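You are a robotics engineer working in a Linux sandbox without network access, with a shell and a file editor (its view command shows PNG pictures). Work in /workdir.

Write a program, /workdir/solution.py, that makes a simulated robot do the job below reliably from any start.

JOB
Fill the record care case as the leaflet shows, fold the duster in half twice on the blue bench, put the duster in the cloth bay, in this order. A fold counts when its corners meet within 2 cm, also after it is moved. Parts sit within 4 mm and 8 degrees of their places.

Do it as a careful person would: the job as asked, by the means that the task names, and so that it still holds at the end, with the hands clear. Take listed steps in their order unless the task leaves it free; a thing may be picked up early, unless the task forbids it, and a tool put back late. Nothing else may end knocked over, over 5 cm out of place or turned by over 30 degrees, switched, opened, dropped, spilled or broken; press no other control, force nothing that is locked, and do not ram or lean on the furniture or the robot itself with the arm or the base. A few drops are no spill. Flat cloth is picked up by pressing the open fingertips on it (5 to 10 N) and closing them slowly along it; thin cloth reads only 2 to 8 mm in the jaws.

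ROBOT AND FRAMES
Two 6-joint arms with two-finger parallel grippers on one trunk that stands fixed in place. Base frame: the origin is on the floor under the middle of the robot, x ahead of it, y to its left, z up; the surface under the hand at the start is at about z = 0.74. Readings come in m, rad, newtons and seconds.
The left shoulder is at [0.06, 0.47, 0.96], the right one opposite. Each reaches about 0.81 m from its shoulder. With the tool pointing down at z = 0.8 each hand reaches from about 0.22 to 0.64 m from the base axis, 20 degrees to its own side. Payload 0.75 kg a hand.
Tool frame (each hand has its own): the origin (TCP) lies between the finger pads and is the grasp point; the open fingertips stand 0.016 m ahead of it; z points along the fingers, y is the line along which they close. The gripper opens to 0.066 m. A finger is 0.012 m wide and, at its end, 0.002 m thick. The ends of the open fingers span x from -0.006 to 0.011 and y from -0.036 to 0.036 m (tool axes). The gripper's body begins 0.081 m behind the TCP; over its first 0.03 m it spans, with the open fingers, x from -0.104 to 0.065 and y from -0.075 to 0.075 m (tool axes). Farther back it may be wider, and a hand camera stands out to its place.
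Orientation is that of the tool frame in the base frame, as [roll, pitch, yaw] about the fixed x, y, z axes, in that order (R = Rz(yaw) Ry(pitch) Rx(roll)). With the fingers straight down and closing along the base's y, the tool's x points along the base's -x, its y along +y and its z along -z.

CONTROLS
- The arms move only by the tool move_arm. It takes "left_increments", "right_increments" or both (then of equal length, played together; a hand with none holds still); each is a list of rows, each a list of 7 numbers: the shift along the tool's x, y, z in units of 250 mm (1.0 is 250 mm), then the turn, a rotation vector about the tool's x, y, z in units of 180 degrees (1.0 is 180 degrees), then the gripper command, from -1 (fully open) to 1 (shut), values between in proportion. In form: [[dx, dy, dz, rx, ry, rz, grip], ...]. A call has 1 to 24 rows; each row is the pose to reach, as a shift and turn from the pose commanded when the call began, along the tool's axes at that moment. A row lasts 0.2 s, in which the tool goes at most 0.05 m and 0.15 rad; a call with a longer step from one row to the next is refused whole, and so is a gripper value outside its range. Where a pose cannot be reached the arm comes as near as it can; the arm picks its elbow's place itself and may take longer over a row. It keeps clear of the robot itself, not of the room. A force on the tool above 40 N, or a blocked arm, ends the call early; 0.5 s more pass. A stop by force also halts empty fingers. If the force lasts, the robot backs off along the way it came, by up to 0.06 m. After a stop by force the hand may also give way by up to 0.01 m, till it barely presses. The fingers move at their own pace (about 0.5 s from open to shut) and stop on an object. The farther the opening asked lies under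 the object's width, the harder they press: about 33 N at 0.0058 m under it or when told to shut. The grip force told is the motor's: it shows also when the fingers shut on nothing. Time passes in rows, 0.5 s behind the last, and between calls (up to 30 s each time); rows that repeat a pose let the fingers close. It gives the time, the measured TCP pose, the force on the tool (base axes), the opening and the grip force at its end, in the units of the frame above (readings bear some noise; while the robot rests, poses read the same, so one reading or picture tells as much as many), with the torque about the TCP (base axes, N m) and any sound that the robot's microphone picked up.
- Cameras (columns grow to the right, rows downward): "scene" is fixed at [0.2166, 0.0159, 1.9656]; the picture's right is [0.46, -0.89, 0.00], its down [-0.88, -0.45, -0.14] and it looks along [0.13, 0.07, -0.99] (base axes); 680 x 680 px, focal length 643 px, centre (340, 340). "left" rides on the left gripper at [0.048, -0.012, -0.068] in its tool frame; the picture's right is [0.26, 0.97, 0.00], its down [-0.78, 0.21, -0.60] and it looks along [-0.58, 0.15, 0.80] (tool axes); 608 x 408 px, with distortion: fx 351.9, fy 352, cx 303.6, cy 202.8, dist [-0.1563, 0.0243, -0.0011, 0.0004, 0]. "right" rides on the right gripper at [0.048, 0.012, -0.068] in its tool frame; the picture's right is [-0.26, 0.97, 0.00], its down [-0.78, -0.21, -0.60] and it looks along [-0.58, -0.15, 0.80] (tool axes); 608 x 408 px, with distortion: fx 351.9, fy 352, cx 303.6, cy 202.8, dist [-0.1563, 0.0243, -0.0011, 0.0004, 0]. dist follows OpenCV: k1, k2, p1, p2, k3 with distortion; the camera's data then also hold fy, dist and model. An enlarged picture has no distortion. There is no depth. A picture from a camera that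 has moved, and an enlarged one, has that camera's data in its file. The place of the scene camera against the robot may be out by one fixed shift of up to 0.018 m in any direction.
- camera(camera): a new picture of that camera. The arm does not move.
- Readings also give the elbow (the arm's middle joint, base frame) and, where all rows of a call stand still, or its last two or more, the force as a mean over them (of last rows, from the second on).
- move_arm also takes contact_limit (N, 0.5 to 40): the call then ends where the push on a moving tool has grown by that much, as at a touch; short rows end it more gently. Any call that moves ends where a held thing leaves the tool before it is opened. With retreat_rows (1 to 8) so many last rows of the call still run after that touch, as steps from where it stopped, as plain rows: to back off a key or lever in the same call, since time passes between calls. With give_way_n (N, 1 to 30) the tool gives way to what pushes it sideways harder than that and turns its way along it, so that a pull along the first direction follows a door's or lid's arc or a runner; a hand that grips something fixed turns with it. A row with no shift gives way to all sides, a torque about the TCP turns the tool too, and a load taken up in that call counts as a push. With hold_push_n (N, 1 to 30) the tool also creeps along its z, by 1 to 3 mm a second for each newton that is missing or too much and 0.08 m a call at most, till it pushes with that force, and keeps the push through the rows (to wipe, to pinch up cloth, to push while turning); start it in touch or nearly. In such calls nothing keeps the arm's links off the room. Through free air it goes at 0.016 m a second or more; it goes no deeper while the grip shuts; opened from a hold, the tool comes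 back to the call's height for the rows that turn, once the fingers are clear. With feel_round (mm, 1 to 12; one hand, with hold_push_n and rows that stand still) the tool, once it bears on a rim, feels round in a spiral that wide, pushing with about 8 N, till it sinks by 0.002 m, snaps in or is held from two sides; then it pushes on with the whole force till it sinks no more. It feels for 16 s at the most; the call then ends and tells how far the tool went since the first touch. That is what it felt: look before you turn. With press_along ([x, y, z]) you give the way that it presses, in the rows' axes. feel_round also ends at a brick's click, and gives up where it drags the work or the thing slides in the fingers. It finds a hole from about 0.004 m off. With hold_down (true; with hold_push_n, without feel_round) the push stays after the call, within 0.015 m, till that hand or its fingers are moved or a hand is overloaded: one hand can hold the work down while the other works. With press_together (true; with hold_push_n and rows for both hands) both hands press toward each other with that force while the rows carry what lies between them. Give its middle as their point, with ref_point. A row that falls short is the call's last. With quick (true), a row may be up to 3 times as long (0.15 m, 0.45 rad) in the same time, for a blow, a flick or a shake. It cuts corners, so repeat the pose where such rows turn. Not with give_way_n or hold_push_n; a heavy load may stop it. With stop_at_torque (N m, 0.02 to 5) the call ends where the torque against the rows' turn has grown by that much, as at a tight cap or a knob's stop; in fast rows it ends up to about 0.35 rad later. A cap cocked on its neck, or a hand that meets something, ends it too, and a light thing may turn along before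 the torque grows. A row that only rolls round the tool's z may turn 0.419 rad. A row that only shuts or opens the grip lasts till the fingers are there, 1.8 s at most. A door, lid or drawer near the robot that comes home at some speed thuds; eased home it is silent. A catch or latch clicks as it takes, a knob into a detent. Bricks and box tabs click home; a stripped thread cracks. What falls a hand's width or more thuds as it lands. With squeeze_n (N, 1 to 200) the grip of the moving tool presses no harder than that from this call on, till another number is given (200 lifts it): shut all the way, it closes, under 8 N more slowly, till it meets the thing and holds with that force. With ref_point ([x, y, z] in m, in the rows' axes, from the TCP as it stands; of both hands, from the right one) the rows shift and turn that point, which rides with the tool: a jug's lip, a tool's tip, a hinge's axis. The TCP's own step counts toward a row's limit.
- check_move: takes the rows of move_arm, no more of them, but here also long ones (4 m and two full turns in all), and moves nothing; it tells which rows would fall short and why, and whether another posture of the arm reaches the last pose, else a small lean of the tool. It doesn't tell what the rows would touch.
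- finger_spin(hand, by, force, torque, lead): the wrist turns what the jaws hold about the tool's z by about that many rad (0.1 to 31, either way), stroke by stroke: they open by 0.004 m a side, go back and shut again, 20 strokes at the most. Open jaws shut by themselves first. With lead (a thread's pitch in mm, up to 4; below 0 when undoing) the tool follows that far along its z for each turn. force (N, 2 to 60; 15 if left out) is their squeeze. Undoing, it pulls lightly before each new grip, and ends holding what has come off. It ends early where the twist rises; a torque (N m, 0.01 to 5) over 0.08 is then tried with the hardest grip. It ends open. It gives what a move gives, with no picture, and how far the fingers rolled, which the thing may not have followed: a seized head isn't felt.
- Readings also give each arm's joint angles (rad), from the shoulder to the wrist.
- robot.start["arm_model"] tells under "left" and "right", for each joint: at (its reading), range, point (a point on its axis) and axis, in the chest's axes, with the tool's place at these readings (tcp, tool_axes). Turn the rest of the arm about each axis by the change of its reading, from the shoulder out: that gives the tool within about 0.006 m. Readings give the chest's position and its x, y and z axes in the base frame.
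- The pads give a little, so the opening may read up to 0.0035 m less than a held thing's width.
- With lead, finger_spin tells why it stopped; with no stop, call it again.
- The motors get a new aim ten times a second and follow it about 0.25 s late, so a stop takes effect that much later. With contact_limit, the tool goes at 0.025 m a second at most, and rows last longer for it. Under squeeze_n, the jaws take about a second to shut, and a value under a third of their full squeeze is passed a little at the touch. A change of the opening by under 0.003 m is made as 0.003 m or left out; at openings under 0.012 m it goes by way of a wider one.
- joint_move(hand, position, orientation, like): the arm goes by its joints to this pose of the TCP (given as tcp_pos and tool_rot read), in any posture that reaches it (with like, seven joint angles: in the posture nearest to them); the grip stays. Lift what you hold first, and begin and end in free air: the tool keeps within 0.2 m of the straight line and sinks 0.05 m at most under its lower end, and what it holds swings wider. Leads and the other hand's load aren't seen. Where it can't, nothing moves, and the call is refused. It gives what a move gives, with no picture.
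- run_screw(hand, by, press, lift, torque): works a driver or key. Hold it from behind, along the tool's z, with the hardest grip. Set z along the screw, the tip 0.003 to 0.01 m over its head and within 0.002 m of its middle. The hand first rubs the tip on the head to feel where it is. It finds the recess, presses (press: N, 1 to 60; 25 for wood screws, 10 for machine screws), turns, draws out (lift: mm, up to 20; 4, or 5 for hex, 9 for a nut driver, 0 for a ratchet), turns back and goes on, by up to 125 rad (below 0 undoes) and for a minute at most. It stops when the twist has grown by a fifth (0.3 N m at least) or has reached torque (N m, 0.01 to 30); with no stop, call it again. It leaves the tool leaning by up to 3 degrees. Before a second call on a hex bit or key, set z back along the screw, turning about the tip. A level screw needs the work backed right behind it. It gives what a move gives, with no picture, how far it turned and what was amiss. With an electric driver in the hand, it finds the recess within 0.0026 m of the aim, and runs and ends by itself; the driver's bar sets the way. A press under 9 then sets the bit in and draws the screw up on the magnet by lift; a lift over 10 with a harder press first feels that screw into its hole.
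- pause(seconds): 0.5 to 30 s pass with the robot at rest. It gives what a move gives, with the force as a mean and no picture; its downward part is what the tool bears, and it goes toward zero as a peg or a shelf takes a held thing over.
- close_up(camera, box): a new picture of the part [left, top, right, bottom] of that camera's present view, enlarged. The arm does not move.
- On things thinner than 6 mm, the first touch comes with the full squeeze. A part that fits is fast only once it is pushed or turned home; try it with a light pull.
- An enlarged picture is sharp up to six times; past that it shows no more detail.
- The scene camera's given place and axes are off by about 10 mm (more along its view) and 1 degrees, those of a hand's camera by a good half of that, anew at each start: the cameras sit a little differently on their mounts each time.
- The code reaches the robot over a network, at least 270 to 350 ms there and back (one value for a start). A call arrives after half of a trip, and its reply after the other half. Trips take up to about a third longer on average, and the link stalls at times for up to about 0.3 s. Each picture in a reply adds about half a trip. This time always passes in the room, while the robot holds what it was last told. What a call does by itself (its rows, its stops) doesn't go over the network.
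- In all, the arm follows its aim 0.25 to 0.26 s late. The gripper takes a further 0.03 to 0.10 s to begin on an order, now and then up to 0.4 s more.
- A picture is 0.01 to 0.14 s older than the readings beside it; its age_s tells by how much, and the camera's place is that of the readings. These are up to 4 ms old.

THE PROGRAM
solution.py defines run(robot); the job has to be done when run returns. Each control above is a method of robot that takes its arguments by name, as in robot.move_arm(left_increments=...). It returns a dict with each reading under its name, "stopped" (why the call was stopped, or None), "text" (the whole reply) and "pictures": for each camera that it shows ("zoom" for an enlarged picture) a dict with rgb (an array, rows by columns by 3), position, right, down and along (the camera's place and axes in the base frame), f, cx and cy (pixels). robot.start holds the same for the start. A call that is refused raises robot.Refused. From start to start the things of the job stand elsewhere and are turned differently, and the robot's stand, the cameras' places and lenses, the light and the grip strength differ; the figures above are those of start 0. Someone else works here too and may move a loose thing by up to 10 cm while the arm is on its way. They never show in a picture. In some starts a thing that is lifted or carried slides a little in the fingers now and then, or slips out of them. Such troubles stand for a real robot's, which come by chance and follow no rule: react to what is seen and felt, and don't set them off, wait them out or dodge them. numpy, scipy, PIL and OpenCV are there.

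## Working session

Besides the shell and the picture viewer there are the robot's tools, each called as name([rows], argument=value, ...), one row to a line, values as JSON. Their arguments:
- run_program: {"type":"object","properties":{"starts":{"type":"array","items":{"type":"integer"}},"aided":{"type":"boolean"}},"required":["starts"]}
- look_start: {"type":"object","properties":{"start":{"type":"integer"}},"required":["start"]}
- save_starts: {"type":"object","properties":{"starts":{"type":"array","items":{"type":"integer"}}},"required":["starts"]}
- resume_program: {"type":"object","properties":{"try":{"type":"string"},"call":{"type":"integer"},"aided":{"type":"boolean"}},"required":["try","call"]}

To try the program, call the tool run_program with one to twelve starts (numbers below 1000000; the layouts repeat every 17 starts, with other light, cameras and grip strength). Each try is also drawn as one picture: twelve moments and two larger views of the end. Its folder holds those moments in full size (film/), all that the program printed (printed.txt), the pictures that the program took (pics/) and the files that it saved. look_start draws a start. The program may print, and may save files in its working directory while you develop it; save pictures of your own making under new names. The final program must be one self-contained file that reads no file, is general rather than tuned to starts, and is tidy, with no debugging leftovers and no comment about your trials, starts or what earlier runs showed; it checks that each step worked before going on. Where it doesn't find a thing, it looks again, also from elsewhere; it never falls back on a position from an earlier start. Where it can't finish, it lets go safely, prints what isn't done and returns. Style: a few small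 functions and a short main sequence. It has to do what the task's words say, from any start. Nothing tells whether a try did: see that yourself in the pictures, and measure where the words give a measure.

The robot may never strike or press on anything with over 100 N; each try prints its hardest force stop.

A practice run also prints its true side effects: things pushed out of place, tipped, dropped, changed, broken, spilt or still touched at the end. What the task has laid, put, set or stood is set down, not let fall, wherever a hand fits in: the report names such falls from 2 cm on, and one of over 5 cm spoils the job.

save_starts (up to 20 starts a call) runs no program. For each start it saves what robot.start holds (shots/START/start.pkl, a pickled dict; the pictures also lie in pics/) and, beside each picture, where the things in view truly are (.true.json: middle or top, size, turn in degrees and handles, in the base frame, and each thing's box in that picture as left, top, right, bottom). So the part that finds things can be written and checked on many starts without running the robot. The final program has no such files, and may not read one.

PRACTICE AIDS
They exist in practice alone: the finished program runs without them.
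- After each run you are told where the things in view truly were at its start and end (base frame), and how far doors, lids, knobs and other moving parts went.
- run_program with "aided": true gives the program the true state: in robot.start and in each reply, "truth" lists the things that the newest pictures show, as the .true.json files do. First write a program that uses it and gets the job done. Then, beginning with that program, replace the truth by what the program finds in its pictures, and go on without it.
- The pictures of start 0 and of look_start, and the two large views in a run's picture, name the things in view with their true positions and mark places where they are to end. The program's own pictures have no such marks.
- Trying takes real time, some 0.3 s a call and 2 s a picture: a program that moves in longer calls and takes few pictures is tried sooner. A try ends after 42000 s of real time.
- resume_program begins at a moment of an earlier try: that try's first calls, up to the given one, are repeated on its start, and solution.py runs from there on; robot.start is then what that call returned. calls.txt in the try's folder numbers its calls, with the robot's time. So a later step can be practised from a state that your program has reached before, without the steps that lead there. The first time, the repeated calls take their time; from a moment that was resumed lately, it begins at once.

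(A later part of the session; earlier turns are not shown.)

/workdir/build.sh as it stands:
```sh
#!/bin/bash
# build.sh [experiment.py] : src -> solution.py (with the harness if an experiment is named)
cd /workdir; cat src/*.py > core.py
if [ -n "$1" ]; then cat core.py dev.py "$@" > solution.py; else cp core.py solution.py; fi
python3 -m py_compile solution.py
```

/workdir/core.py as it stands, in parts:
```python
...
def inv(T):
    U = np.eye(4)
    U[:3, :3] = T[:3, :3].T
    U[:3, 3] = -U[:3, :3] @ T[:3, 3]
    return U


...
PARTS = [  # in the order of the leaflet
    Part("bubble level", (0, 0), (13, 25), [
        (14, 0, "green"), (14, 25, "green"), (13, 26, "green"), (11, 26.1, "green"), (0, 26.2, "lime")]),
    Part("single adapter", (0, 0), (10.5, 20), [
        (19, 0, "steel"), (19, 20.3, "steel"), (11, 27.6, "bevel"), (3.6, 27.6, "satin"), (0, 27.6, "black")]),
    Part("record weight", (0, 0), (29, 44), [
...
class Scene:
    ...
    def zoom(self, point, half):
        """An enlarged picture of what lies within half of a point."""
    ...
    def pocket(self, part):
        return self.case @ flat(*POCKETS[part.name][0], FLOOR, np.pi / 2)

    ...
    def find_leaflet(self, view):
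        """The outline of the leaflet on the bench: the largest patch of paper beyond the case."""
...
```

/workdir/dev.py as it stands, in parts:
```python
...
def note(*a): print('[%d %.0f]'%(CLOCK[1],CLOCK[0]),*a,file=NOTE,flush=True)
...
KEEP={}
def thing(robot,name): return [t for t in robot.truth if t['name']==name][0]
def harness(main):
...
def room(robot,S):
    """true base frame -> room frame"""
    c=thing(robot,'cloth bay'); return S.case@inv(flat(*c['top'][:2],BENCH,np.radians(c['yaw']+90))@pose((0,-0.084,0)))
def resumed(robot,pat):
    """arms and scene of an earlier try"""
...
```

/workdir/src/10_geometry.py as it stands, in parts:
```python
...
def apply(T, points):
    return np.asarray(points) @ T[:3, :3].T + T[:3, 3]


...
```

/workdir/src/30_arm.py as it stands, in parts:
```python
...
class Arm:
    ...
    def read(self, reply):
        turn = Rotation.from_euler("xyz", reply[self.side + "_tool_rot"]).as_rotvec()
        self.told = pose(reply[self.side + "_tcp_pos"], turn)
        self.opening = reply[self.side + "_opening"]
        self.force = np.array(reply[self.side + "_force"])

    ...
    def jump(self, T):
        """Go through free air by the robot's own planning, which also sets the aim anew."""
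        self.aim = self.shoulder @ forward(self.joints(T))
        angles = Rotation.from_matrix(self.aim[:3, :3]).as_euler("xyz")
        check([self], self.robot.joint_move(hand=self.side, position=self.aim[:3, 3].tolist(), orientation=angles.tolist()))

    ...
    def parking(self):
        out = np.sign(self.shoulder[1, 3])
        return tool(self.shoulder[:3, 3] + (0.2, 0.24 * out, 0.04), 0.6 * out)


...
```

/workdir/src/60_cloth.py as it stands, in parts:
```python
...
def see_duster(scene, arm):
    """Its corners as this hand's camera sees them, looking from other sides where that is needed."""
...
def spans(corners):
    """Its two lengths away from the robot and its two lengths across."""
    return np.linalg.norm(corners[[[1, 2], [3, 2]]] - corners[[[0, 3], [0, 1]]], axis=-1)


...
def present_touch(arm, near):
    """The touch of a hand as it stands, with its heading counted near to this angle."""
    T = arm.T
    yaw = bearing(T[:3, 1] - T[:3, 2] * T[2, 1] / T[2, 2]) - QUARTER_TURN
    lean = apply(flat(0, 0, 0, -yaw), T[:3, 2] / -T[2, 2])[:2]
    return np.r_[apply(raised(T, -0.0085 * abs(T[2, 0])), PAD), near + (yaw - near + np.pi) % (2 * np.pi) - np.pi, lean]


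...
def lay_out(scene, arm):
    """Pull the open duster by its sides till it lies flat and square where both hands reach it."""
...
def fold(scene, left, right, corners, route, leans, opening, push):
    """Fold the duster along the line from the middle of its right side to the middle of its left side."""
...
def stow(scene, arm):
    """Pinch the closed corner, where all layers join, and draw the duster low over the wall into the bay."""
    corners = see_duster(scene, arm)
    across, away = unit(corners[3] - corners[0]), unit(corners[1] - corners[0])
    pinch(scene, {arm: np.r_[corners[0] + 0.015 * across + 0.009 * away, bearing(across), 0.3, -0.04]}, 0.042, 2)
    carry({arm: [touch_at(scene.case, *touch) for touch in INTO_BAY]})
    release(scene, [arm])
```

```bash
cd /workdir && cat src/50_pack.py src/60_cloth.py
```

```text
# ---------------------------------------------------------------- packing the case

SLIDE = 0.02  # room under a carried part, as it may slide down in the fingers


def travel(scene, arm, goal, part=None, held=None):
    """Go to a pose, up, across and down, no higher than it takes to pass over everything."""
    points = hand_points(round(arm.grip if part is None else part.width, 3))
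    if part is not None:
        points = np.vstack([points, apply(held, part.mesh[::2, ::3]).reshape(-1, 3)])
    start, pace, arm.trim = arm.T, 1 / (1 + 0.5 * arm.load), np.zeros(6)
    room = 0.012 if part is None else SLIDE
    for level in BENCH + np.arange(0.015, 0.25, 0.012):
        ends = [raised(T, max(level - apply(T, points)[:, 2].min(), 0)) for T in (start, goal)]
        path = sweep(*map(arm.joints, ends), pace)
        between = [arm.place(q) for q in np.linspace(arm.joints(ends[0]), path[-1], int(3 * len(path) * pace) + 2)]
        if all(scene.clearance(cloud, [part]) > room and cloud[:, 2].min() > BENCH + room for cloud in (apply(T, points) for T in between)):
            break
    arm.follow(arm.line(start, ends[0], 0.015 * pace) + path + arm.line(ends[1], goal, 0.015 * pace))


def park(scene, arm):
    travel(scene, arm, arm.parking())


def survey(scene, arms):
    """Look where everything stands; what the fixed camera does not show is looked for with the hands' cameras."""
    view = scene.zoom(apply(scene.case, (0.15, 0, 0)), 0.38)
    scene.find_case(view)
    scene.find_leaflet(view)
    scene.find_bare(view)
    missing = scene.find_parts(view, PARTS)
    if missing:
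        raise Unfinished("the %s was not found" % missing[0].name)


def see_part(scene, arm, part, guess):
    """The part on its surface as the hand camera sees it now."""
    T, match = fit_part(arm.look(), part, guess, 0.004, rise=0.001)
    if match < LIKELY or np.linalg.norm(T[:3, 3] - guess[:3, 3]) > 0.008:
        raise Retry("the %s is not where it was" % part.name)
    return T


def see_held(view, arm, part, held):
    """The part in the tool frame, also where it has slid or turned in the fingers."""
    view, points = without(view, {}), apply(held, part.mesh).reshape(-1, 3)
    hide(view, apply(arm.T, points[np.abs(points[:, 1]) < part.width / 2 + 0.002]), 0)
    steady = fit_part(view, part, arm.T @ held, 0.002, tilt=0.015, rise=0.001)
    slips = [pose((0, 0, z), (0, tip, 0)) for z, tip in product((-0.005, 0, 0.005, 0.01, 0.016), (0, -0.2, 0.2))]
    slid = max((fit_part(view, part, arm.T @ slip @ held, 0.003, tilt=0.12, rise=0.003) for slip in slips), key=lambda fit: fit[1])
    return inv(arm.T) @ (slid if slid[1] > steady[1] + 0.15 else steady)[0]


def see_case(scene, view, guess, places):
    """The case as the hand camera sees it now, if enough of it shows beside these parts."""
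    view = without(view, places)
    if len(edge_pixels(view, case_edges, guess)[0]) < 60:
        return guess
    case, share, _ = fit_case(view, guess, (0.003, 0.003, 0.002, 0.006, 0.006, 0.01), (12, 8, 5, 3, 2, 2))
    if share < 0.5:
        raise Retry("the case is not where it was")
    return case


def take(scene, part, grasp):
    """Shut the jaws on a part, looking at it again on the way."""
    arm, place = grasp.arm, scene.places[part]
    relative, arm.grip = inv(place) @ grasp.T, grasp.opening
    rise = apply(place, part.mesh)[..., 2].max() + 0.012 - apply(grasp.T, hand_points(OPEN))[:, 2].min()
    backs = [pose(rise * (np.array([0, 0, 1]) - share * np.r_[grasp.T[:2, 2], 0])) for share in (1, 0.5, 0)]
    back = max(backs, key=lambda back: min(hand_room(scene, blend(np.eye(4), back, k) @ grasp.T, grasp.opening, part) for k in (0.3, 0.6, 1)).clip(max=0.007))
    travel(scene, arm, back @ grasp.T)
    seen = see_part(scene, arm, part, place)
    T = raised(seen, place[2, 3] - seen[2, 3]) @ relative
    arm.settle(back @ T, blend(np.eye(4), back, 0.7) @ T, 0.002)
    arm.settle(blend(np.eye(4), back, 0.7) @ T, T, 0.0018)
    arm.stay([part.width + 0.004, 0, 0, 0])
    if abs(arm.opening - part.width) > 0.005:
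        raise Retry("the jaws missed the %s" % part.name)
    arm.load = part.load
    return inv(arm.T) @ T @ grasp.held


def let_go(scene, arm, part):
    arm.load = 0.0
    arm.follow([arm.q])
    arm.stay([part.width + 2 * EASE] * 3)
    arm.move(raised(arm.T, 0.035), step=0.008)


def set_down(scene, arm, part, held, goal):
    """Stand the held part on the bench or in the bay."""
    travel(scene, arm, raised(goal, SLIDE) @ inv(held), part, held)
    T = goal @ inv(see_held(arm.look(), arm, part, held))
    arm.lower(raised(T, 0.012), raised(T, -0.001))
    scene.places[part] = goal
    let_go(scene, arm, part)


def drag(scene, arm, part, held, goal):
    """Slide the held part over the bench."""
    arm.load = part.load / 2
    try:
        arm.move(pose(np.r_[(goal - arm.T @ held)[:2, 3], 0]) @ arm.T, step=0.004)
    finally:
        scene.places[part] = arm.T @ held
    let_go(scene, arm, part)


def nearest_turn(part, goal, T):
    """The goal, turned about its axis as much like T as the part's shape allows."""
    turn, step = heading(inv(goal) @ T), 2 * np.pi / part.symmetry
    return goal @ flat(0, 0, 0, turn if part.round else step * np.round(turn / step))


def shifted(T, ahead, aside, up):
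    """The tool pose T shifted on the level, across and along its closing line, and up."""
    left = unit(T[:3, 1] * (1, 1, 0))
    return pose(ahead * np.cross(left, (0, 0, 1)) + aside * left + (0, 0, up)) @ T


def sink(arm, T, bottom):
    """Lower a part into its pocket, from where T has it on the floor; tells whether it went in.

    One that catches with its edge tips in; it is then pushed on toward its lower end.
    """
    if arm.lower(raised(T, DEPTH + 0.01), raised(T, DEPTH - 0.0055))[2] > 0.003:
        return False
    return any(arm.lower(shifted(T, ahead, 0, DEPTH - 0.0055 + abs(ahead)), shifted(T, ahead / 2, 0, bottom))[2] < 0.0035
               for ahead in (0, 0.0025, -0.0025))


def insert(scene, arm, part, held, goal):
    """Bring the held part over its pocket by what the hand camera sees, and feel round till it goes in."""
    case, local = scene.case, inv(scene.case) @ goal
    others = {other: inv(case) @ T for other, T in scene.places.items() if other is not part}
    travel(scene, arm, raised(goal, DEPTH + SLIDE) @ inv(held), part, held)
    for ahead, aside in np.array([(3, 0), (11, 0), (-6, 0), (3, 9), (3, -9), (3, 0), (19, 0), (-14, 0)]) / 10000:
        view = arm.look()
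        held = see_held(view, arm, part, held)
        case = see_case(scene, view, case, {**{other: case @ T for other, T in others.items()}, part: arm.T @ held})
        T = shifted(nearest_turn(part, case @ local, arm.T @ held) @ inv(held), ahead, aside, 0)
        arm.settle(raised(T, DEPTH + 0.015), raised(T, DEPTH + 0.004), 0.0006)
        tips = apply(inv(case) @ T, hand_points(round(part.width, 3)))[:, 2].min()
        if sink(arm, T, max(FOAM + 0.0005 - tips, -0.001)):
            scene.places[part] = goal
            return let_go(scene, arm, part)
        arm.move(raised(T, DEPTH + 0.012), step=0.004)
    raise Retry("the %s does not go in" % part.name)


def withdraw(scene, arm, part, held):
    """After a step has failed: stand a part that is still held where it was, and park the hand."""
    if held is not None and abs(arm.opening - part.width) < 0.005:
        T = scene.places[part] @ inv(held)
        if np.linalg.norm((arm.T - T)[:2, 3]) > 0.008:
            travel(scene, arm, raised(T, SLIDE), part, held)
        arm.move(T, step=0.003)
    let_go(scene, arm, part)
    park(scene, arm)
    arm.jump(arm.parking())


def pack(scene, arms):
    """Put the parts in their pockets, in the order of the leaflet."""
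    for _ in range(40):
        survey(scene, arms)
        waiting = [part for part in PARTS if not scene.seated(part)]
        if not waiting:
            return
        move, held = plan_move(scene, arms, waiting[0]), None
        try:
            held = take(scene, move.part, move.grasp)
            move.put(scene, move.grasp.arm, move.part, held, move.goal)
            park(scene, move.grasp.arm)
        except Retry:
            withdraw(scene, move.grasp.arm, move.part, held)
    raise Unfinished("the %s is not in its pocket" % waiting[0].name)


# ---------------------------------------------------------------- seeing the duster

SIDE = 0.2995
QUARTER_TURN = np.pi / 2
Patch = namedtuple("Patch", "area border")  # points all over the duster, and along its edge where that is not hidden


def yellow_patch(view, middle, half, z=BENCH + 0.001):
    """The duster as the view shows it within half of a point; None if it does not."""
    cell = half / 280
    ticks = np.arange(-half, half, cell)
    points = lift(grid(middle[0] + ticks, middle[1] + ticks), z).reshape(len(ticks), len(ticks), 3)
    pixels = view.project(points)
    yellow, known = -view.tints(pixels)[..., 1], view.shows(pixels)
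    core = cv2.morphologyEx(((yellow > 0.9) & known).astype(np.uint8), cv2.MORPH_OPEN, np.ones((5, 5)))
    _, labels, stats, _ = cv2.connectedComponentsWithStats(core)
    large = (stats[:, cv2.CC_STAT_AREA] * cell ** 2 > 0.003)[labels] & (core > 0)
    if not large.any():
        return None
    area = (cv2.dilate(large.astype(np.uint8), np.ones((7, 7))) > 0) & (yellow > 0.55) & known
    edge = cv2.morphologyEx(area.astype(np.uint8), cv2.MORPH_GRADIENT, cv2.getStructuringElement(cv2.MORPH_CROSS, (3, 3))) > 0
    return Patch(points[area], points[edge & (cv2.erode(known.astype(np.uint8), np.ones((7, 7)), borderValue=0) > 0)])


def four_corners(patch):
    """Corners of the straight sides that fit a patch, leftward round from the near right; None if a side is hidden."""
    corners = cv2.boxPoints(cv2.minAreaRect(patch.area[:, :2].astype(np.float32))).astype(float)
    around = corners - corners.mean(0)
    corners, points = corners[np.argsort(np.arctan2(around[:, 1], around[:, 0]))], patch.border[:, :2]
    for width in (0.025, 0.012, 0.006):
        lines = []
        for start, end in zip(corners, np.roll(corners, -1, 0)):
            along, length = unit(end - start), np.linalg.norm(end - start)
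            s, d = ((points - start) @ [[along[0], -along[1]], [along[1], along[0]]]).T
            side = (np.abs(d) < width) & (s > width) & (s < length - width)
            if side.sum() < 40 or np.ptp(s[side]) < 0.4 * length:
                return None
            dx, dy, x, y = cv2.fitLine(points[side].astype(np.float32) * 1000, cv2.DIST_HUBER, 0, 0.01, 0.001).ravel()
            lines.append(np.cross((x / 1000, y / 1000, 1), (dx, dy, 0)))
        crossings = np.cross(np.roll(lines, 1, 0), lines)
        corners = crossings[:, :2] / crossings[:, 2:]
    return lift(corners, BENCH)


def overlook(arm, point, distance, turn):
    """A pose from which the hand camera has a point in view, ahead of the fingers and from as nearly above as it can."""
    mount, sight = MOUNTS[arm.side][:3, 3], unit(np.array([-0.33, 0, 0.94]))
    for tilt in np.arange(-0.25, 0.9, 0.05):
        turned = tool((0, 0, 0), bearing(point - arm.shoulder[:3, 3]) + turn, tilt)
        T = pose(point - apply(turned, mount + distance * sight)) @ turned
        if arm.reaches(T) and arm.joints(T)[2] > 0.7:
            return T
    raise Unfinished("the %s hand has no view of the duster" % arm.side)


def find_duster(scene):
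    """The duster in a new picture of the fixed camera."""
    view = View(scene.robot.camera(camera="scene")["pictures"]["scene"])
    view.T = scene.whole.T
    return yellow_patch(view, scene.case[:3, 3] + (0.1, 0.3, 0), 0.55)


def see_duster(scene, arm):
    """Its corners as this hand's camera sees them, looking from other sides where that is needed."""
    patch, arm.grip = find_duster(scene), OPEN
    for turn in (0, 0.7, -0.7, 1.4, -1.4):
        area = patch.area if patch else apply(scene.case, lift(grid((-0.1, 0.2), (0.2, 0.6)), 0))
        middle, size = (area.min(0) + area.max(0)) / 2, np.ptp(area, axis=0).max()
        travel(scene, arm, overlook(arm, middle, 0.25 + 0.65 * size, turn))
        patch = yellow_patch(arm.look(), middle, 0.6 * size + 0.08)
        corners = patch and four_corners(patch)
        if corners is not None:
            park(scene, arm)
            return corners
    raise Unfinished("the duster's outline was not found")


def spans(corners):
    """Its two lengths away from the robot and its two lengths across."""
    return np.linalg.norm(corners[[[1, 2], [3, 2]]] - corners[[[0, 3], [0, 1]]], axis=-1)


def edge_touch(corners, side, inset):
    """The touch inside the middle of a side, heading inward; the sides are right, far, left and near."""
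    start, end = corners[side], corners[(side + 1) % 4]
    inward = np.cross((0, 0, 1), unit(end - start))
    return np.r_[(start + end) / 2 + inset * inward, bearing(inward), 0, 0]


# ---------------------------------------------------------------- handling cloth
# A touch is where the fingertips are, their heading, and how they lean ahead and to the left (as tangents).

def touch_at(frame, x, y, z, yaw, ahead=0, left=0):
    return np.r_[apply(frame, (x, y, z)), heading(frame) + yaw, ahead, left]


def touching(touch):
    """The tool pose for a touch."""
    ahead, left = flat(0, 0, 0, touch[3])[:3, :2].T
    z = unit(touch[4] * ahead + touch[5] * left - (0, 0, 1))
    y, T = unit(left - z * (left @ z)), np.eye(4)
    T[:3, :3] = np.c_[np.cross(y, z), y, z]
    return raised(pose(touch[:3]) @ T, 0.0085 * abs(T[2, 0])) @ pose(-PAD)


def present_touch(arm, near):
    """The touch of a hand as it stands, with its heading counted near to this angle."""
    T = arm.T
    yaw = bearing(T[:3, 1] - T[:3, 2] * T[2, 1] / T[2, 2]) - QUARTER_TURN
    lean = apply(flat(0, 0, 0, -yaw), T[:3, 2] / -T[2, 2])[:2]
    return np.r_[apply(raised(T, -0.0085 * abs(T[2, 0])), PAD), near + (yaw - near + np.pi) % (2 * np.pi) - np.pi, lean]


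def reaching(arm, touch, level):
    """That pose, leaning farther where the arm's reach needs it; level keeps both fingertips at one height."""
    out = unit(apply(flat(0, 0, 0, -touch[3]), touch[:3] - arm.shoulder[:3, 3])[:2])
    against = min(out @ unit(touch[4:]), 0) * min(np.linalg.norm(touch[4:]) / 0.3, 1)
    more = np.sign(out) * (1, 0) if level else unit(out - against * unit(touch[4:]))
    for lean in np.tan(np.arange(0, 1.2, 0.01)):
        T = touching(touch + np.r_[0, 0, 0, 0, lean * more])
        if arm.joints(T)[2] > 0.7 and arm.joints(T)[1] < 1.15:
            return T
    raise Unfinished("the duster is out of the %s hand's reach" % arm.side)


def joint_paths(routes, step, level=False):
    """Each arm's way along its route of touches, all in step."""
    legs = [np.linalg.norm(np.diff(route, axis=0) * np.repeat([1, 0.15], 3), axis=1) for route in routes.values()]
    marks = np.r_[0, np.cumsum(np.max(legs, axis=0))]
    ticks = np.linspace(0, marks[-1], int(marks[-1] / step) + 2)[1:]
    between = {arm: np.transpose([np.interp(ticks, marks, column) for column in np.transpose(route)]) for arm, route in routes.items()}
    return {arm: [arm.joints(reaching(arm, touch, level)) for touch in touches] for arm, touches in between.items()}


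def pushing(aim, push):
    """The joint aim with as much more on the shoulder as makes the fingertips press by about push newtons."""
    return aim + (0, push * np.hypot(*forward(aim)[:2, 3]) / 150, 0, 0, 0, 0)


def press(scene, touches, opening, push):
    """Press the open fingertips on the cloth; gives the joint aims that keep them so."""
    poses, aims = {arm: reaching(arm, touch, True) for arm, touch in touches.items()}, {}
    if any(hand_room(scene, T, opening, None) < 0.001 for T in poses.values()):
        raise Unfinished("there is no room for the hand at the duster")
    for arm, T in poses.items():
        arm.grip = opening
        travel(scene, arm, raised(T, 0.04))
        down = arm.leads([arm.joints(raised(T, height)) for height in np.linspace(0.036, 0, 13)], False)
        aims[arm] = down + [pushing(down[-1], push * share) for share in (0.5, 1, 1, 1)]
    play(aims)
    return {arm: rows[-1] for arm, rows in aims.items()}


def set_jaws(aims, openings):
    """Take the jaws through these openings at fixed aims. Cloth that shifts in them can end a call early."""
    for opening in openings:
        for arm in aims:
            arm.grip = opening
        for _ in range(2):
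            with suppress(Retry):
                play({arm: [aim] for arm, aim in aims.items()})
                break


def holds_cloth(arm):
    return arm.grip == 0 and arm.opening > 0.0008


def carry(routes, step=0.015):
    """Take the pinched cloth from where the hands are along their routes."""
    paths = joint_paths({arm: [present_touch(arm, route[0][3]), *route] for arm, route in routes.items()}, step)
    for _ in range(4):
        try:
            play({arm: arm.leads(path, True) for arm, path in paths.items()})
            paths = None
        except Retry:
            done = sum(np.linalg.norm(np.array(path) - arm.q, axis=1) for arm, path in paths.items()).argmin()
            paths = {arm: path[done:] for arm, path in paths.items()}
        if not all(map(holds_cloth, routes)):
            raise Retry("the duster is not in the jaws")
        if not paths:
            return
    raise Retry("an arm is held up")


def pinch(scene, touches, opening, push):
    """Press on the cloth, shut the jaws slowly along it and lift the fingertips clear."""
    aims = press(scene, touches, opening, push)
    set_jaws(aims, np.linspace(opening, 0, 11)[1:].tolist() + [0])
    carry({arm: [present_touch(arm, touch[3]) + (0, 0, 0.01, 0, 0, 0)] for arm, touch in touches.items()}, 0.004)


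def release(scene, arms):
    """Open the jaws slowly where they are, and take the hands away."""
    set_jaws({arm: backward(inv(arm.shoulder) @ arm.aim) for arm in arms if arm.grip == 0}, (0.008, 0.014, 0.02))
    for arm in arms:
        arm.move(raised(arm.T, 0.04), step=0.006)
    for arm in arms:
        park(scene, arm)


def slide(scene, arm, start, goal):
    """Pull the cloth over the bench under the open fingertips."""
    press(scene, {arm: start}, OPEN, 3)
    path = [arm.q] + joint_paths({arm: [start, goal]}, 0.008, True)[arm]
    ways = np.clip(np.diff(path, axis=0) / 0.0012, -1, 1)
    ways[:, 1] = 1
    aims = [pushing(arm.lead(q, way), 3) for q, way in zip(path[1:], ways)]
    play({arm: aims + aims[-1:]})
    release(scene, [arm])


# ---------------------------------------------------------------- folding the duster
# Both hands pinch the ends of the fold line and lift it, so that the halves hang side by side; then they lay it
# down, trailing the halves flat. The routes are the right hand's touches beside the case, in the case's axes.

SPREAD = np.array([0.025, 0.375])  # the middle of the duster before it is folded
FIRST_FOLD = [
    (-0.008, 0.25, 0.16, 1.24, 0, 0), (-0.04, 0.283, 0.16, 0.91, 0, 0), (-0.073, 0.336, 0.16, 0.58, 0, 0),
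    (-0.105, 0.41, 0.16, 0.25, 0, 0), (-0.105, 0.4, 0.125, 0.25, 0, 0.1), (-0.105, 0.35, 0.075, 0.2, 0, 0.25),
    (-0.105, 0.29, 0.018, 0.12, 0, 0.25), (-0.105, 0.27, 0.004, 0.08, 0, 0.25), (-0.105, 0.235, 0.003, 0, 0, 0.25)]
SECOND_FOLD = [
    (0.14, 0.242, 0.15, QUARTER_TURN, 0.45, 0), (0.13, 0.242, 0.11, QUARTER_TURN, 0.45, -0.3),
    (0.07, 0.242, 0.055, QUARTER_TURN, 0.45, -0.3), (0.02, 0.242, 0.015, QUARTER_TURN, 0.45, -0.3),
    (-0.005, 0.242, 0.004, QUARTER_TURN, 0.45, -0.3), (-0.07, 0.242, 0.003, QUARTER_TURN, 0.45, -0.3)]
INTO_BAY = [
    (-0.095, 0.235, 0.02, 1.77, 0.35, -0.1), (-0.1, 0.21, 0.06, 2.07, 0.4, -0.1), (-0.08, 0.16, 0.065, 2.37, 0.3, 0),
    (-0.02, 0.09, 0.05, 2.77, 0.2, 0.2), (0.062, 0.025, 0.014, np.pi, 0.1, 0.55)]


def folding_frame(scene):
    """The case's place, squared to the robot and shifted to the left where the left hand would not reach beside it."""
    leftmost = apply(scene.case, lift(outline(CASE, 0, 0.01)[0], 0))[:, 1].max()
    return flat(scene.case[0, 3], max(leftmost, 0.02) - CASE[1], BENCH)


def lay_out(scene, arm):
    """Pull the open duster by its sides till it lies flat and square where both hands reach it."""
    frame = folding_frame(scene)
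    for _ in range(6):
        corners = see_duster(scene, arm)
        slack, off = SIDE - spans(corners).min(1), SPREAD - apply(inv(frame), corners.mean(0))[:2]
        askew = abs(edge_touch(corners, 0, 0)[3] - QUARTER_TURN)
        if slack.max() < 0.007 and np.abs(off).max() < 0.01 and askew < 0.06:
            return corners
        axis = slack.argmax() if slack.max() > 0.007 else np.abs(off).argmax()
        outward = np.eye(2)[axis] * np.sign(off[axis])
        start = edge_touch(corners, int(np.round(bearing(outward) / QUARTER_TURN) + 1) % 4, 0.04)
        goal = touch_at(frame, *SPREAD + (SIDE / 2 - 0.04) * outward, 0, bearing(-outward))
        goal[:2] += outward * max(slack[axis] + 0.008 - (goal - start)[:2] @ outward, 0)
        for touch in (start, goal):
            touch[3] = (touch[3] + 0.75 * np.pi) % np.pi - 0.75 * np.pi
        slide(scene, arm, start, goal)
    raise Unfinished("the duster does not lie flat")


def fold(scene, left, right, corners, route, leans, opening, push):
    """Fold the duster along the line from the middle of its right side to the middle of its left side."""
    touches = {right: edge_touch(see_duster(scene, right), 0, 0.012), left: edge_touch(corners, 2, 0.012)}
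    touches[left][3] = touches[right][3]
    touches[right][4], touches[left][4] = leans
    pinch(scene, touches, opening, push)
    lifted = {arm: present_touch(arm, QUARTER_TURN) + (0, 0, 0.15, 0, 0, 0) for arm in touches}
    carry({arm: [touch] for arm, touch in lifted.items()})
    for arm, touch in lifted.items():
        arm.trim = arm.trim + arm.joints(reaching(arm, touch, False)) - arm.q
    width = np.linalg.norm((lifted[left] - lifted[right])[:2])
    route = [touch_at(folding_frame(scene), *touch) for touch in route]
    carry({right: route, left: [touch + (width * np.cos(touch[3]), width * np.sin(touch[3]), 0, 0, leans[1] - touch[4], 0) for touch in route]})
    release(scene, [left, right])


def stow(scene, arm):
    """Pinch the closed corner, where all layers join, and draw the duster low over the wall into the bay."""
    corners = see_duster(scene, arm)
    across, away = unit(corners[3] - corners[0]), unit(corners[1] - corners[0])
    pinch(scene, {arm: np.r_[corners[0] + 0.015 * across + 0.009 * away, bearing(across), 0.3, -0.04]}, 0.042, 2)
    carry({arm: [touch_at(scene.case, *touch) for touch in INTO_BAY]})
    release(scene, [arm])
```

```bash
cd /workdir && cat dev.py tr.py e13.py e33.py; cat cs.sh ms.sh sm.sh fin.py; grep -n "^def " cl.py
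```

```text
# ======== development harness (not part of the final program)
import pickle, time, traceback, sys
LOG=[]; NOTE=open('notes.txt','w')
np.set_printoptions(precision=4,suppress=True,linewidth=200)
CLOCK=[0.0,0]
def note(*a): print('[%d %.0f]'%(CLOCK[1],CLOCK[0]),*a,file=NOTE,flush=True)
class Spy:
    def __init__(s,robot): s._r=robot; s.start=robot.start; s.Refused=robot.Refused; s.truth=robot.start.get('truth')
    def __getattr__(s,name):
        f=getattr(s._r,name)
        def call(**kw):
            r=f(**kw); CLOCK[1]+=1; CLOCK[0]=r.get('clock',CLOCK[0]); s.last=r
            if r.get('truth'): s.truth=list({t['name']:t for t in (s.truth or [])+r['truth']}.values())
            LOG.append(dict(n=CLOCK[1],call=name,kw=kw,r={k:v for k,v in r.items() if k!='pictures'}))
            extra=[l for l in r['text'].split('\n') if not l.startswith(('clock','left_','right_','chest','taken')) and 'joints allow' not in l and 'times; it' not in l and 'stops so far' not in l]
            if r['stopped'] or extra: note('REPLY',name,r['stopped'],extra)
            return r
        return call
VIEWS=[]
_vi=View.__init__
def _vinit(s,pic): _vi(s,pic); s.n=CLOCK[1]; VIEWS.append(s); s.meta={k:v for k,v in pic.items() if k!='rgb'}
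View.__init__=_vinit
KEEP={}
def thing(robot,name): return [t for t in robot.truth if t['name']==name][0]
def harness(main):
    def run(robot):
        t0=time.process_time(); spy=Spy(robot)
        try: main(spy)
        except Exception: note(traceback.format_exc()); print(traceback.format_exc()[-600:])
        finally:
            note('cpu',time.process_time()-t0)
            pickle.dump(dict(log=LOG,keep=KEEP,start={k:v for k,v in robot.start.items() if k!='pictures'},views=[dict(n=v.n,T=v.T,meta=v.meta,hidden=np.packbits(v.hidden)) for v in VIEWS]),open('log.pkl','wb'))
    return run
import os, hashlib
def setup(robot,sides=('left','right')):
    """park, find the case, calibrate (cached between dev runs)"""
    arms={s:Arm(robot,s) for s in ('left','right')}
    for a in arms.values(): a.jump(a.parking())
    S=Scene(robot); KEEP['case']=S.case; note('case',S.case[:3,3],heading(S.case))
    key=hashlib.md5(repr((robot.start['right_tcp_pos'],robot.start['left_tcp_pos'],robot.start['pictures']['scene']['f'])).encode()).hexdigest()[:8]
    for s in sides:
        a=arms[s]; f='/workdir/cache/%s_%s.pkl'%(key,s)
        if os.path.exists(f):
            e,c=pickle.load(open(f,'rb')); a.errors=e
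            D=twist(inv(a.shoulder)@S.case@inv(c)@a.shoulder@pose(e[6:9],e[9:12])); a.errors[6:12]=D
        else:
            calibrate(a,S.case); a.swing(a.parking())
            try: pickle.dump((a.errors,S.case),open(f,'wb'))
            except Exception as ex: note('no cache',ex)
        note(s,np.degrees(a.errors[:6]),a.errors[6:9]*1000,np.degrees(a.errors[9:12]),a.errors[12:15]*1000,np.degrees(a.errors[15:])); KEEP[s]=a.errors
    return S,arms['left'],arms['right']
def room(robot,S):
    """true base frame -> room frame"""
    c=thing(robot,'cloth bay'); return S.case@inv(flat(*c['top'][:2],BENCH,np.radians(c['yaw']+90))@pose((0,-0.084,0)))
def resumed(robot,pat):
    """arms and scene of an earlier try"""
    import glob
    D=pickle.load(open(sorted(glob.glob('/workdir/runs/%s*'%pat))[0]+'/log.pkl','rb')); now=robot.start
    robot.start={**D['start'],**now}; arms=[Arm(robot,s) for s in ('left','right')]
    for a in arms: a.errors=KEEP[a.side]=D['keep'].get(a.side,np.zeros(18)); a.grip=0 if now[a.side+'_gripper_force']>5 else min(a.opening,OPEN)
    S=Scene.__new__(Scene); S.robot=robot; S.places={}; S.case=KEEP['case']=D['keep']['case']; v=D['views'][0]
    S.whole=View(dict(v['meta'],rgb=np.zeros((680,680,3),np.uint8))); VIEWS.pop(); S.whole.T=v['T']; KEEP['resumed']=pat
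    for a in arms:
        last=[l for l in D['log'] if l['r'].get('clock')==now['clock']]
        a.aim=a.shoulder@forward(a.lead(a.q,0))
    return S,*arms

# tracing wrappers
def short(p): return ''.join(w[0] for w in p.name.split())
def mm(v): return (np.asarray(v)*1000).round(1)
def wrap(name,after=None,before=None,owner=None):
    f=getattr(owner,name) if owner else globals()[name]
    def g(*a,**k):
        if before: before(*a,**k)
        r=f(*a,**k)
        if after: after(r,*a,**k)
        return r
    if owner: setattr(owner,name,g)
    else: globals()[name]=g
FITS=KEEP.setdefault('fits',[]); LAST={}
def terr(a,p,T):
    if not a.robot.last.get('truth'): return ''
    t=[t for t in a.robot.last['truth'] if t['name']==p.name]
    if not t: return 'nt'
    if 'W' not in LAST: LAST['W']=KEEP['case']@inv(flat(0.4,-0.355 if thing(a.robot,'blue bench')['top'][1]<0 else -0.155,BENCH))
    c=apply(LAST['W'],t[0]['centre']); e=apply(T,p.middle)-c; y=yaw_tool(a); KEEP.setdefault('truth',[]).append((CLOCK[1],p.name,c,t[0],a.T)); return 'TRUE-ERR',mm(apply(flat(0,0,0,-y),e)).tolist()
def yaw_tool(a): u=np.cross(a.T[:3,1],(0,0,1)); return np.arctan2(u[1],u[0])
def tiltof(T): return np.degrees(np.arccos(np.clip(abs(T[2,2]),0,1))).round(1)
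wrap('plan_move',lambda r,S,arms,p: note('PLAN',short(r.part),r.put.__name__,r.grasp.arm.side,'cost %.2f'%r.cost,'tilt',tiltof(r.grasp.T),'at',mm(S.places[r.part][:2,3]),'to',mm(r.goal[:3,3]),'q',np.degrees(r.grasp.arm.joints(r.goal@inv(r.grasp.held))).round()))
def _fp(r,v,p,T,*a,**k):
    LAST['m']=max(r[1],LAST.get('m',0)) if LAST.get('n')==v.n else r[1]; LAST['n']=v.n
wrap('fit_part',_fp)
wrap('see_part',lambda r,S,a,p,g: (FITS.append((LAST['n'],p.name,r)),note(' see_part',mm((r-g)[:3,3]),'m %.2f'%LAST['m'],*terr(a,p,r))))
wrap('see_held',lambda r,v,a,p,h: (FITS.append((v.n,p.name,a.T@r)),note(' held',mm((a.T@r-a.T@h)[:3,3]),'tilt',tiltof(a.T@r),'m %.2f'%LAST['m'],'open',a.opening,*terr(a,p,a.T@r),'prior',*terr(a,p,a.T@h)[1:])))
wrap('fit_case',lambda r,*a,**k: LAST.update(share=r[1]))
wrap('see_case',lambda r,S,v,g,pl: (FITS.append((v.n,'case',r)),note(' case',mm(apply(r,(0,-0.1,0))-apply(g,(0,-0.1,0))),'tilt',tiltof(r),'share %.2f'%LAST['share'])))
wrap('move',lambda r,a,*g,**k: note('  move',mm((a.T-g[-1])[:3,3]),'z',mm(a.T[2,3]-BENCH),'F',a.force),owner=Arm)
wrap('stay',lambda r,a,g,**k: note('  jaws',mm(g[-1]),mm(a.opening)),owner=Arm)
def _sv(r,S,arms):
    note('SURVEY',[(short(p),mm((inv(S.pocket(p))@S.places[p])[:2,3]).tolist()) for p in PARTS if support(S.case,S.places[p][:3,3])>BENCH],'case',mm(S.case[:2,3]),np.degrees(heading(S.case)).round(1))
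wrap('survey',_sv)

wrap('withdraw',before=lambda S,a,p,h: note('RETRY',short(p),repr(sys.exc_info()[1])[:110],'open',a.opening,traceback.extract_tb(sys.exc_info()[2])[1].name if sys.exc_info()[2] else ''))
wrap('lower',lambda r,a,s,g,*k,**kw: note('  lower',mm(r),'z',mm(a.T[2,3]-BENCH),'F',a.force),owner=Arm)
wrap('sink',lambda r,*a: note('SINK',r))
def main(robot):
    S,L,R=setup(robot); pack(S,[L,R])
run=harness(main)
def main(robot):
    V=variant(2); S,L,R=packed(robot,'034_start25'); q=np.pi/2
    look=lambda: corners(robot,S,0.2,(0,0.2,0))
    c=look(); x0,y0=apply(inv(S.case),c.mean(0))[:2]-(0.147,0.143)
    def go(*ks):
        carry({R:list(ks)}); look(); return ks[-1]
    def key(x,y,z,yaw,al,b): return K(S,x,y,z,yaw,al*way(yaw)+b*way(yaw-q))
    n=8; op=0.042; xa=x0+0.03; gs=np.linspace(op,0.004,n)
    ks=[key(xa-(g/2 if V==0 else op/2),y0+0.015,0.0,q,0.3,0.04) for g in gs]
    Ts,aims=press(S,{R:ks[0]},op,2); q0=R.joints(Ts[R]); note('z',apply(inv(S.case),tip(R))*1000,R.force)
    for g,k in zip(gs[1:].tolist()+[0,0],ks[1:]+ks[-1:]*2):
        d=R.joints(reaching(R,at(k,0)))-q0
        jaws({R:aims[R]+d+np.array([-0.003,0,0,0,0,0])*(V==0)},[g])
    note('shut',R.opening,apply(inv(S.case),tip(R))*1000,xa,R.force); look(); R.look()
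    k=go(k,key(-0.075,0.24,0.008,q,0.3,0.1),key(-0.1,0.235,0.02,q+0.2,0.35,0.1),key(-0.1,0.21,0.06,q+0.5,0.4,0.1),key(-0.08,0.16,0.065,q+0.8,0.3,0)); note(R.opening)
    k=go(k,key(-0.02,0.09,0.05,q+1.2,0.2,-0.2),key(0.062,0.025,0.014,2*q,0.1,-0.55))
    letgo(R); away(S,R)
    corners(robot,S,0.14,(0,0.084,0))
run=harness(main)
#!/bin/bash
# cs.sh [run] : notes + montage of the newest run
d=$(ls -d runs/${1:-}* | tail -1); echo $d; cut -c1-220 $d/notes.txt
python3 - $d "${2:-0}" "${3:-5}" "${4:-0.8}" <<'P'
import sys,cv2,glob,os
from mont import mont
fs=sorted(glob.glob(sys.argv[1]+'/pics/*.png'),key=lambda f:int(os.path.basename(f).split('_')[0])); fs=[f for f in fs if not os.path.basename(f).startswith('000')][int(sys.argv[2]):]
ims=[]
for f in fs:
    im=cv2.imread(f)[...,::-1]; h,w=im.shape[:2]
    if w>h and not os.environ.get("WIDE"): im=im[:,(w-h)//2:(w+h)//2]
    ims.append(cv2.resize(im,(400*im.shape[1]//im.shape[0],400),interpolation=cv2.INTER_AREA))
mont(ims,int(sys.argv[3]),'v/a.png',labels=[os.path.basename(f)[:3] for f in fs],scale=float(sys.argv[4]))
P
#!/bin/bash
# ms.sh skip cols scale RUN... : notes + stacked montages
s=$1; c=$2; k=$3; shift 3
for r in "$@"; do ./cs.sh $r $s $c $k | grep -v "VARIANT\|cpu\|left the tool" | sed 's/ AB AC AD BC BD CD//' | cut -c1-170; cp v/a.png v/m_$r.png; done
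python3 - "$@" <<'P'
import cv2,numpy as np,sys
cv2.imwrite('v/a.png',np.vstack([cv2.imread('v/m_%s.png'%r) for r in sys.argv[1:]]))
P
#!/bin/bash
# sm.sh RUN : short summary of every start of a run
for d in /workdir/runs/$1*; do echo "== $(basename $d)"; grep -E "PLAN|SINK False|RETRY|REPLY|Error|\.Unfinished|\.Retry|END|cpu" $d/notes.txt | grep -v "REPLY.*None \['stops" | sed -E 's/ q \[.*//; s/ at \[.*//; s/ cost / /; s/PLAN //; s/ tilt / t/; s/right/R/; s/left/L/; s/^\[([0-9]+) [0-9]+\]/\1/; s/Retry\(//; s/ insert / /; s/.*SINK False/x SINK/' | cut -c1-110 | awk '{k=$2 $3 $4; if (k !~ /RETRY/) k=$2 $3; c[k]++; if (c[k]<=4 || $2=="SINK") printf "%s; ", ($2=="SINK"?"x":$0)}' ; echo; done
# fin.py RUN : final truth of aided runs, relative to the case
from tools import *
import sys
for d in rd(sys.argv[1]):
    D=load(d); tr={}
    for l in D['log']:
        for t in l['r'].get('truth') or []: tr[t['name']]=t
    if not tr: continue
    c=tr['cloth bay']; C=flat(*c['top'][:2],BENCH,np.radians(c['yaw']+90))@pose((0,-0.084,0)); bad=[]
    for p in PARTS:
        e=(apply(inv(C),tr[p.name]['centre'])-np.r_[POCKETS[p.name][0],FLOOR+p.height/2])*1000
        if np.linalg.norm(e[:2])>3.2 or abs(e[2])>1.6 or tr[p.name]['tilt']>3: bad.append((p.name,e.round().tolist(),tr[p.name]['tilt']))
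    print(d.split('_')[-1],'case',C[:2,3].round(3),c['yaw'],bad or 'packed')
4:def truth_corners(robot,S): return apply(room(robot,S),np.array(thing(robot,'duster')['own_corners']))
5:def corners(robot,S,half=0.24,at=(0.04,0.30,0)):
9:def tip(a): return apply(a.T,PAD)
10:def ang(u): return np.arctan2(u[1],u[0])
11:def way(yaw): return np.array([np.cos(yaw),np.sin(yaw)])
12:def touching(point,yaw,lean):
15:def reaching(a,key,level=True):
23:def K(S,x,y,z,yaw,lean=(0,0)): return np.r_[apply(S.case,(x,y,z)),heading(S.case)+yaw,S.case[:2,:2]@lean]
24:def at(key,z): return np.r_[key[:2],BENCH+z,key[3:]]
25:def spline(plan,step):
30:def carry(plan,step=0.015,learn=False):
41:def both(paths,rest=True):
43:def pushed(a,q,push): return q+np.array([0,push*np.hypot(*forward(q)[:2,3])/150,0,0,0,0])
44:def press(S,plan,opening,push):
54:def closeup(a,box=(184,123,424,283)):
56:def jaws(aims,grips):
61:def pinch(S,plan,opening=0.04,push=8,look=False,n=8,rise=0.012):
67:def slide(S,a,start,goal,push=3,opening=0.066):
72:def letgo(*arms,opening=0.02): jaws({a:backward(inv(a.shoulder)@a.aim) for a in arms},(0.008,0.014,opening))
73:def away(S,*arms):
76:def variant(n):
78:def packed(robot,pat,jump=True):
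83:def frame(c):
85:def apart(L,TL,R,TR):
88:def runner(robot,S,L,R,quiet=False):
94:def fold1(robot,S,L,R,quiet=False):
107:def fold2(robot,S,L,R,quiet=False):
121:def fold2y(robot,S,L,R,quiet=False,opening=0.066,push=8,inset=0.012,back=0.3):
135:def fold2x(robot,S,L,R,opening=0.066,push=8,inset=0.012,back=0.0,n=12,lean=(0.45,-0.2)):
```

```bash
cd /workdir && sed -n 1,10p cl.py && sed -n 72,160p cl.py; ls cache | wc -l; ls runs | tail -20
```

```text
# ======== cloth experiments
VERBOSE=False
def truth_corners(robot,S): return apply(room(robot,S),np.array(thing(robot,'duster')['own_corners']))
def corners(robot,S,half=0.24,at=(0.04,0.30,0)):
    v=S.zoom(apply(S.case,at),half); t=thing(robot,'duster'); c=truth_corners(robot,S); KEEP.setdefault('corners',{})[v.n]=c
    d=np.linalg.norm(c[:,None]-c,axis=-1)*1000
    note('corners',str((apply(inv(S.case),c)*1000).round().astype(int).tolist()).replace(' ',''),'AB AC AD BC BD CD',d[np.triu_indices(4,1)].round().astype(int),'top',t['top_z'],t['lies_open']); return c
def tip(a): return apply(a.T,PAD)
def ang(u): return np.arctan2(u[1],u[0])
def letgo(*arms,opening=0.02): jaws({a:backward(inv(a.shoulder)@a.aim) for a in arms},(0.008,0.014,opening))
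def away(S,*arms):
    both({a:a.line(a.T,raised(a.T,0.03),0.006) for a in arms})
    for a in arms: park(S,a)
def variant(n):
    f='/workdir/cache/variant'; k=int(open(f).read()) if os.path.exists(f) else 0; open(f,'w').write(str(k+1)); note('VARIANT',k%n); return k%n
def packed(robot,pat,jump=True):
    S,L,R=resumed(robot,pat); S.places={p:S.pocket(p) for p in PARTS}; S.leaflet=None
    if jump:
        L.jump(L.parking()); R.jump(R.parking()); S.find_leaflet(S.zoom(apply(S.case,(0.15,0,0)),0.38))
    return S,L,R
def frame(c):
    A,B,C,D=c; u=unit((C-B+D-A)*(1,1,0)); return u,np.cross((0,0,1),u)
def apart(L,TL,R,TR):
    a,b=apply(TL,hand_points(0.04))[::3],apply(TR,hand_points(0.04))[::3]
    return np.linalg.norm(a[:,None]-b,axis=-1).min()
def runner(robot,S,L,R,quiet=False):
    def go(ks,**o):
        carry({R:[k[0] for k in ks],L:[k[1] for k in ks]},**o)
        if not quiet: corners(robot,S)
        return [ks[-1]]
    return go
def fold1(robot,S,L,R,quiet=False):
    A,B,C,D=c=corners(robot,S); u,v=frame(c); go=runner(robot,S,L,R,quiet)
    kr=np.r_[((B+C)/2+0.012*v)[:2],BENCH,ang(v),0,0]; kl=np.r_[((A+D)/2-0.012*v)[:2],BENCH,ang(v),0,0]
    pinch(S,{R:kr,L:kl})
    if min(L.opening,R.opening)<0.0008: raise Unfinished('missed')
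    kr[:3],kl[:3]=tip(R),tip(L); w=np.linalg.norm(kr[:2]-kl[:2]); note('w',w)
    def line(x,y,z,phi,lean=(0,0)): return [K(S,x+s*w*np.cos(phi),y+s*w*np.sin(phi),z,phi,lean) for s in (0,1)]
    ks=go([(kr,kl),(at(kr,0.16),at(kl,0.16))],learn=True); x=-0.105; x0,y0=apply(inv(S.case),kr[:3])[:2]
    ks=go(ks+[line(x0+(x-x0)*k,y0+(0.41-y0)*k*k,0.16,ang(v)-heading(S.case)+(0.25-ang(v))*k) for k in np.linspace(0,1,7)[1:]])
    ks=go(ks+[line(x,0.40,0.125,0.25,(0,0.1)),line(x,0.35,0.075,0.2,(0,0.25))])
    ks=go(ks+[line(x,0.285,0.018,0.12,(0,0.25)),line(x,0.265,0.004,0.08,(0,0.25))])
    ks=go(ks+[line(x,0.228,0.003,0,(0,0.25))])
    letgo(L,R); away(S,L,R)
def fold2(robot,S,L,R,quiet=False):
    A,B,C,D=c=corners(robot,S); u=unit((A+D-B-C)*(1,1,0)); v=np.cross((0,0,1),u); go=runner(robot,S,L,R,quiet)
    M=c.mean(0); O=M-0.145*v
    kr=np.r_[(O+0.014*v)[:2],BENCH,ang(v),0.45*v[:2]]; kl=np.r_[(M-0.014*v)[:2],BENCH,ang(v),-0.2*v[:2]]
    note('apart',apart(L,reaching(L,kl),R,reaching(R,kr)),'room',hand_room(S,reaching(R,kr),0.066,None))
    pinch(S,{R:kr,L:kl},0.066,8,n=12); corners(robot,S)
    if min(L.opening,R.opening)<0.0008: raise Unfinished('missed')
    kr[:3],kl[:3]=tip(R),tip(L); w=np.linalg.norm(kr[:2]-kl[:2]); note('w',w)
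    def line(x,z,y=0.24): return [K(S,x,y+s*w,z,np.pi/2,(0,-0.2 if s else 0.45)) for s in (0,1)]
    ks=go([(kr,kl),(at(kr,0.16),at(kl,0.16))],learn=True)
    ks=go(ks+[line(0.14,0.15),line(0.13,0.11),line(0.07,0.055)])
    ks=go(ks+[line(0.02,0.015),line(-0.005,0.004)])
    ks=go(ks+[line(-0.07,0.004)])
    letgo(L,R); away(S,L,R)
def fold2y(robot,S,L,R,quiet=False,opening=0.066,push=8,inset=0.012,back=0.3):
    A,B,C,D=c=corners(robot,S); u=unit((A+D-B-C)*(1,1,0)); v=np.cross((0,0,1),u); go=runner(robot,S,L,R,quiet)
    M=c.mean(0); O=M-0.145*v
    kr=np.r_[(O+inset*v)[:2],BENCH,ang(v),0.45*v[:2]]; kl=np.r_[(M-inset*v)[:2],BENCH,ang(v),-0.2*v[:2]]
    pinch(S,{R:kr,L:kl},opening,push,n=12); corners(robot,S)
    if min(L.opening,R.opening)<0.0008: raise Unfinished('missed')
    kr[:3],kl[:3]=tip(R),tip(L); w=np.linalg.norm(kr[:2]-kl[:2]); note('w',w)
    def line(x,y,z,phi,b=0): return [K(S,x+s*w*np.cos(phi),y+s*w*np.sin(phi),z,phi,way(phi)*(-0.2 if s else 0.45)+b*way(phi+np.pi/2)) for s in (0,1)]
    ks=go([(kr,kl),(at(kr,0.15),at(kl,0.15))],learn=True); x=-0.085; x0,y0=apply(inv(S.case),kr[:3])[:2]; p0=ang(v)-heading(S.case)
    ks=go(ks+[line(x0+(x-x0)*k,y0+(0.39-y0)*k*k,0.15,p0+(0.2-p0)*k,back*k) for k in np.linspace(0,1,7)[1:]])
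    ks=go(ks+[line(x,0.385,0.11,0.2,back),line(x+0.005,0.33,0.055,0.15,back)])
    ks=go(ks+[line(x+0.01,0.285,0.015,0.08,back),line(x+0.015,0.265,0.003,0.04,back)])
    ks=go(ks+[line(x+0.02,0.24,0.002,0,back)])
    letgo(L,R); away(S,L,R)
def fold2x(robot,S,L,R,opening=0.066,push=8,inset=0.012,back=0.0,n=12,lean=(0.45,-0.2)):
    A,B,C,D=c=corners(robot,S); u=unit((A+D-B-C)*(1,1,0)); v=np.cross((0,0,1),u); go=runner(robot,S,L,R,True)
    M=c.mean(0); O=M-0.145*v
    kr=np.r_[(O+inset*v)[:2],BENCH,ang(v),lean[0]*v[:2]]; kl=np.r_[(M-inset*v)[:2],BENCH,ang(v),lean[1]*v[:2]]
    pinch(S,{R:kr,L:kl},opening,push,n=n); corners(robot,S)
    if min(L.opening,R.opening)<0.0008: raise Unfinished('missed')
    kr[:3],kl[:3]=tip(R),tip(L); w=np.linalg.norm(kr[:2]-kl[:2])
    def line(x,z,b=0,y=0.24): return [K(S,x,y+s*w,z,np.pi/2,(b,lean[s])) for s in (0,1)]
    ks=go([(kr,kl),(at(kr,0.16),at(kl,0.16))],learn=True); corners(robot,S)
    ks=go(ks+[line(0.14,0.15),line(0.13,0.11,back),line(0.07,0.055,back),line(0.02,0.015,back),line(-0.005,0.003,back),line(-0.07,0.002,back)]); corners(robot,S)
    letgo(L,R); away(S,L,R)
21
045_start25
046_start25
047_start25
048_start25
049_start25
050_start25
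051_start25
052_start25
053_start25
054_start25
055_start25
056_start25
057_start25
058_start25
059_start25
060_start25
061_start25
062_start25
063_start25
064_start25
```

```bash
cd /workdir && cat > trc.py <<'EOF'

# tracing wrappers for the cloth
def mm(v): return (np.asarray(v)*1000).round(1)
def mi(v): return str((np.asarray(v)*1000).round().astype(int).tolist()).replace(' ','')
def wrap(name,after=None,before=None,owner=None):
    f=getattr(owner,name) if owner else globals()[name]
    def g(*a,**k):
        if before: before(*a,**k)
        r=f(*a,**k)
        if after: after(r,*a,**k)
        return r
    if owner: setattr(owner,name,g)
    else: globals()[name]=g
def truth_corners(robot,S): return apply(room(robot,S),np.array(thing(robot,'duster')['own_corners']))
def tcorners(S,label='',half=0.26,at=(0.02,0.26,0)):
    robot=S.robot; v=S.zoom(apply(S.case,at),half)
    if not robot.truth: return
    t=thing(robot,'duster'); c=truth_corners(robot,S); KEEP.setdefault('corners',{})[v.n]=c
    d=np.linalg.norm(c[:,None]-c,axis=-1)*1000
    note('TRUE',label,mi(apply(inv(S.case),c)),'d',d[np.triu_indices(4,1)].round().astype(int),'top',t['top_z']); return c
def variant(n):
    f='/workdir/cache/variant'; k=int(open(f).read()) if os.path.exists(f) else 0; open(f,'w').write(str(k+1)); note('VARIANT',k%n); return k%n
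def packed(robot,pat,jump=True):
    S,L,R=resumed(robot,pat); S.places={p:S.pocket(p) for p in PARTS}; S.leaflet=None
    if jump:
        L.jump(L.parking()); R.jump(R.parking()); S.find_leaflet(S.zoom(apply(S.case,(0.15,0,0)),0.38))
    return S,L,R
def _sd(r,S,a):
    extra=''
    if S.robot.truth:
        c=truth_corners(S.robot,S); d=np.linalg.norm(c[:,None,:2]-r[:,:2],axis=-1); extra='off '+mi(c[:,:2]-r[d.argmin(1),:2])
    note('see',a.side[0],mi(apply(inv(S.case),r)[:,:2]),'spans',mi(spans(r)),extra)
wrap('see_duster',_sd)
wrap('release',lambda r,S,arms: tcorners(S,'released'))
wrap('pinch',lambda r,S,t,o,p: note('pinched',[(a.side[0],mm(a.opening).item()) for a in t]))
wrap('press',lambda r,S,t,o,p: note('pressed',[(a.side[0],mi(present_touch(a,0)[:3]-t[a][:3]),a.force.round().tolist()) for a in t]))
wrap('slide',before=lambda S,a,s,g: note('slide',mi(apply(inv(S.case),s[:3])),s[3].round(2),'->',mi(apply(inv(S.case),g[:3])),g[3].round(2)))
def cloth(S,L,R):
    c=lay_out(S,L); fold(S,L,R,c,FIRST_FOLD,(0,0),0.04,8)
    c=see_duster(S,L); fold(S,L,R,c,SECOND_FOLD,(0.45,-0.2),0.045,16)
    stow(S,R)
EOF
cat > e40.py <<'EOF'
def main(robot):
    S,L,R=packed(robot,'034_start25'); cloth(S,L,R)
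run=harness(main)
EOF
./build.sh trc.py e40.py
```

```text
(no output)
```

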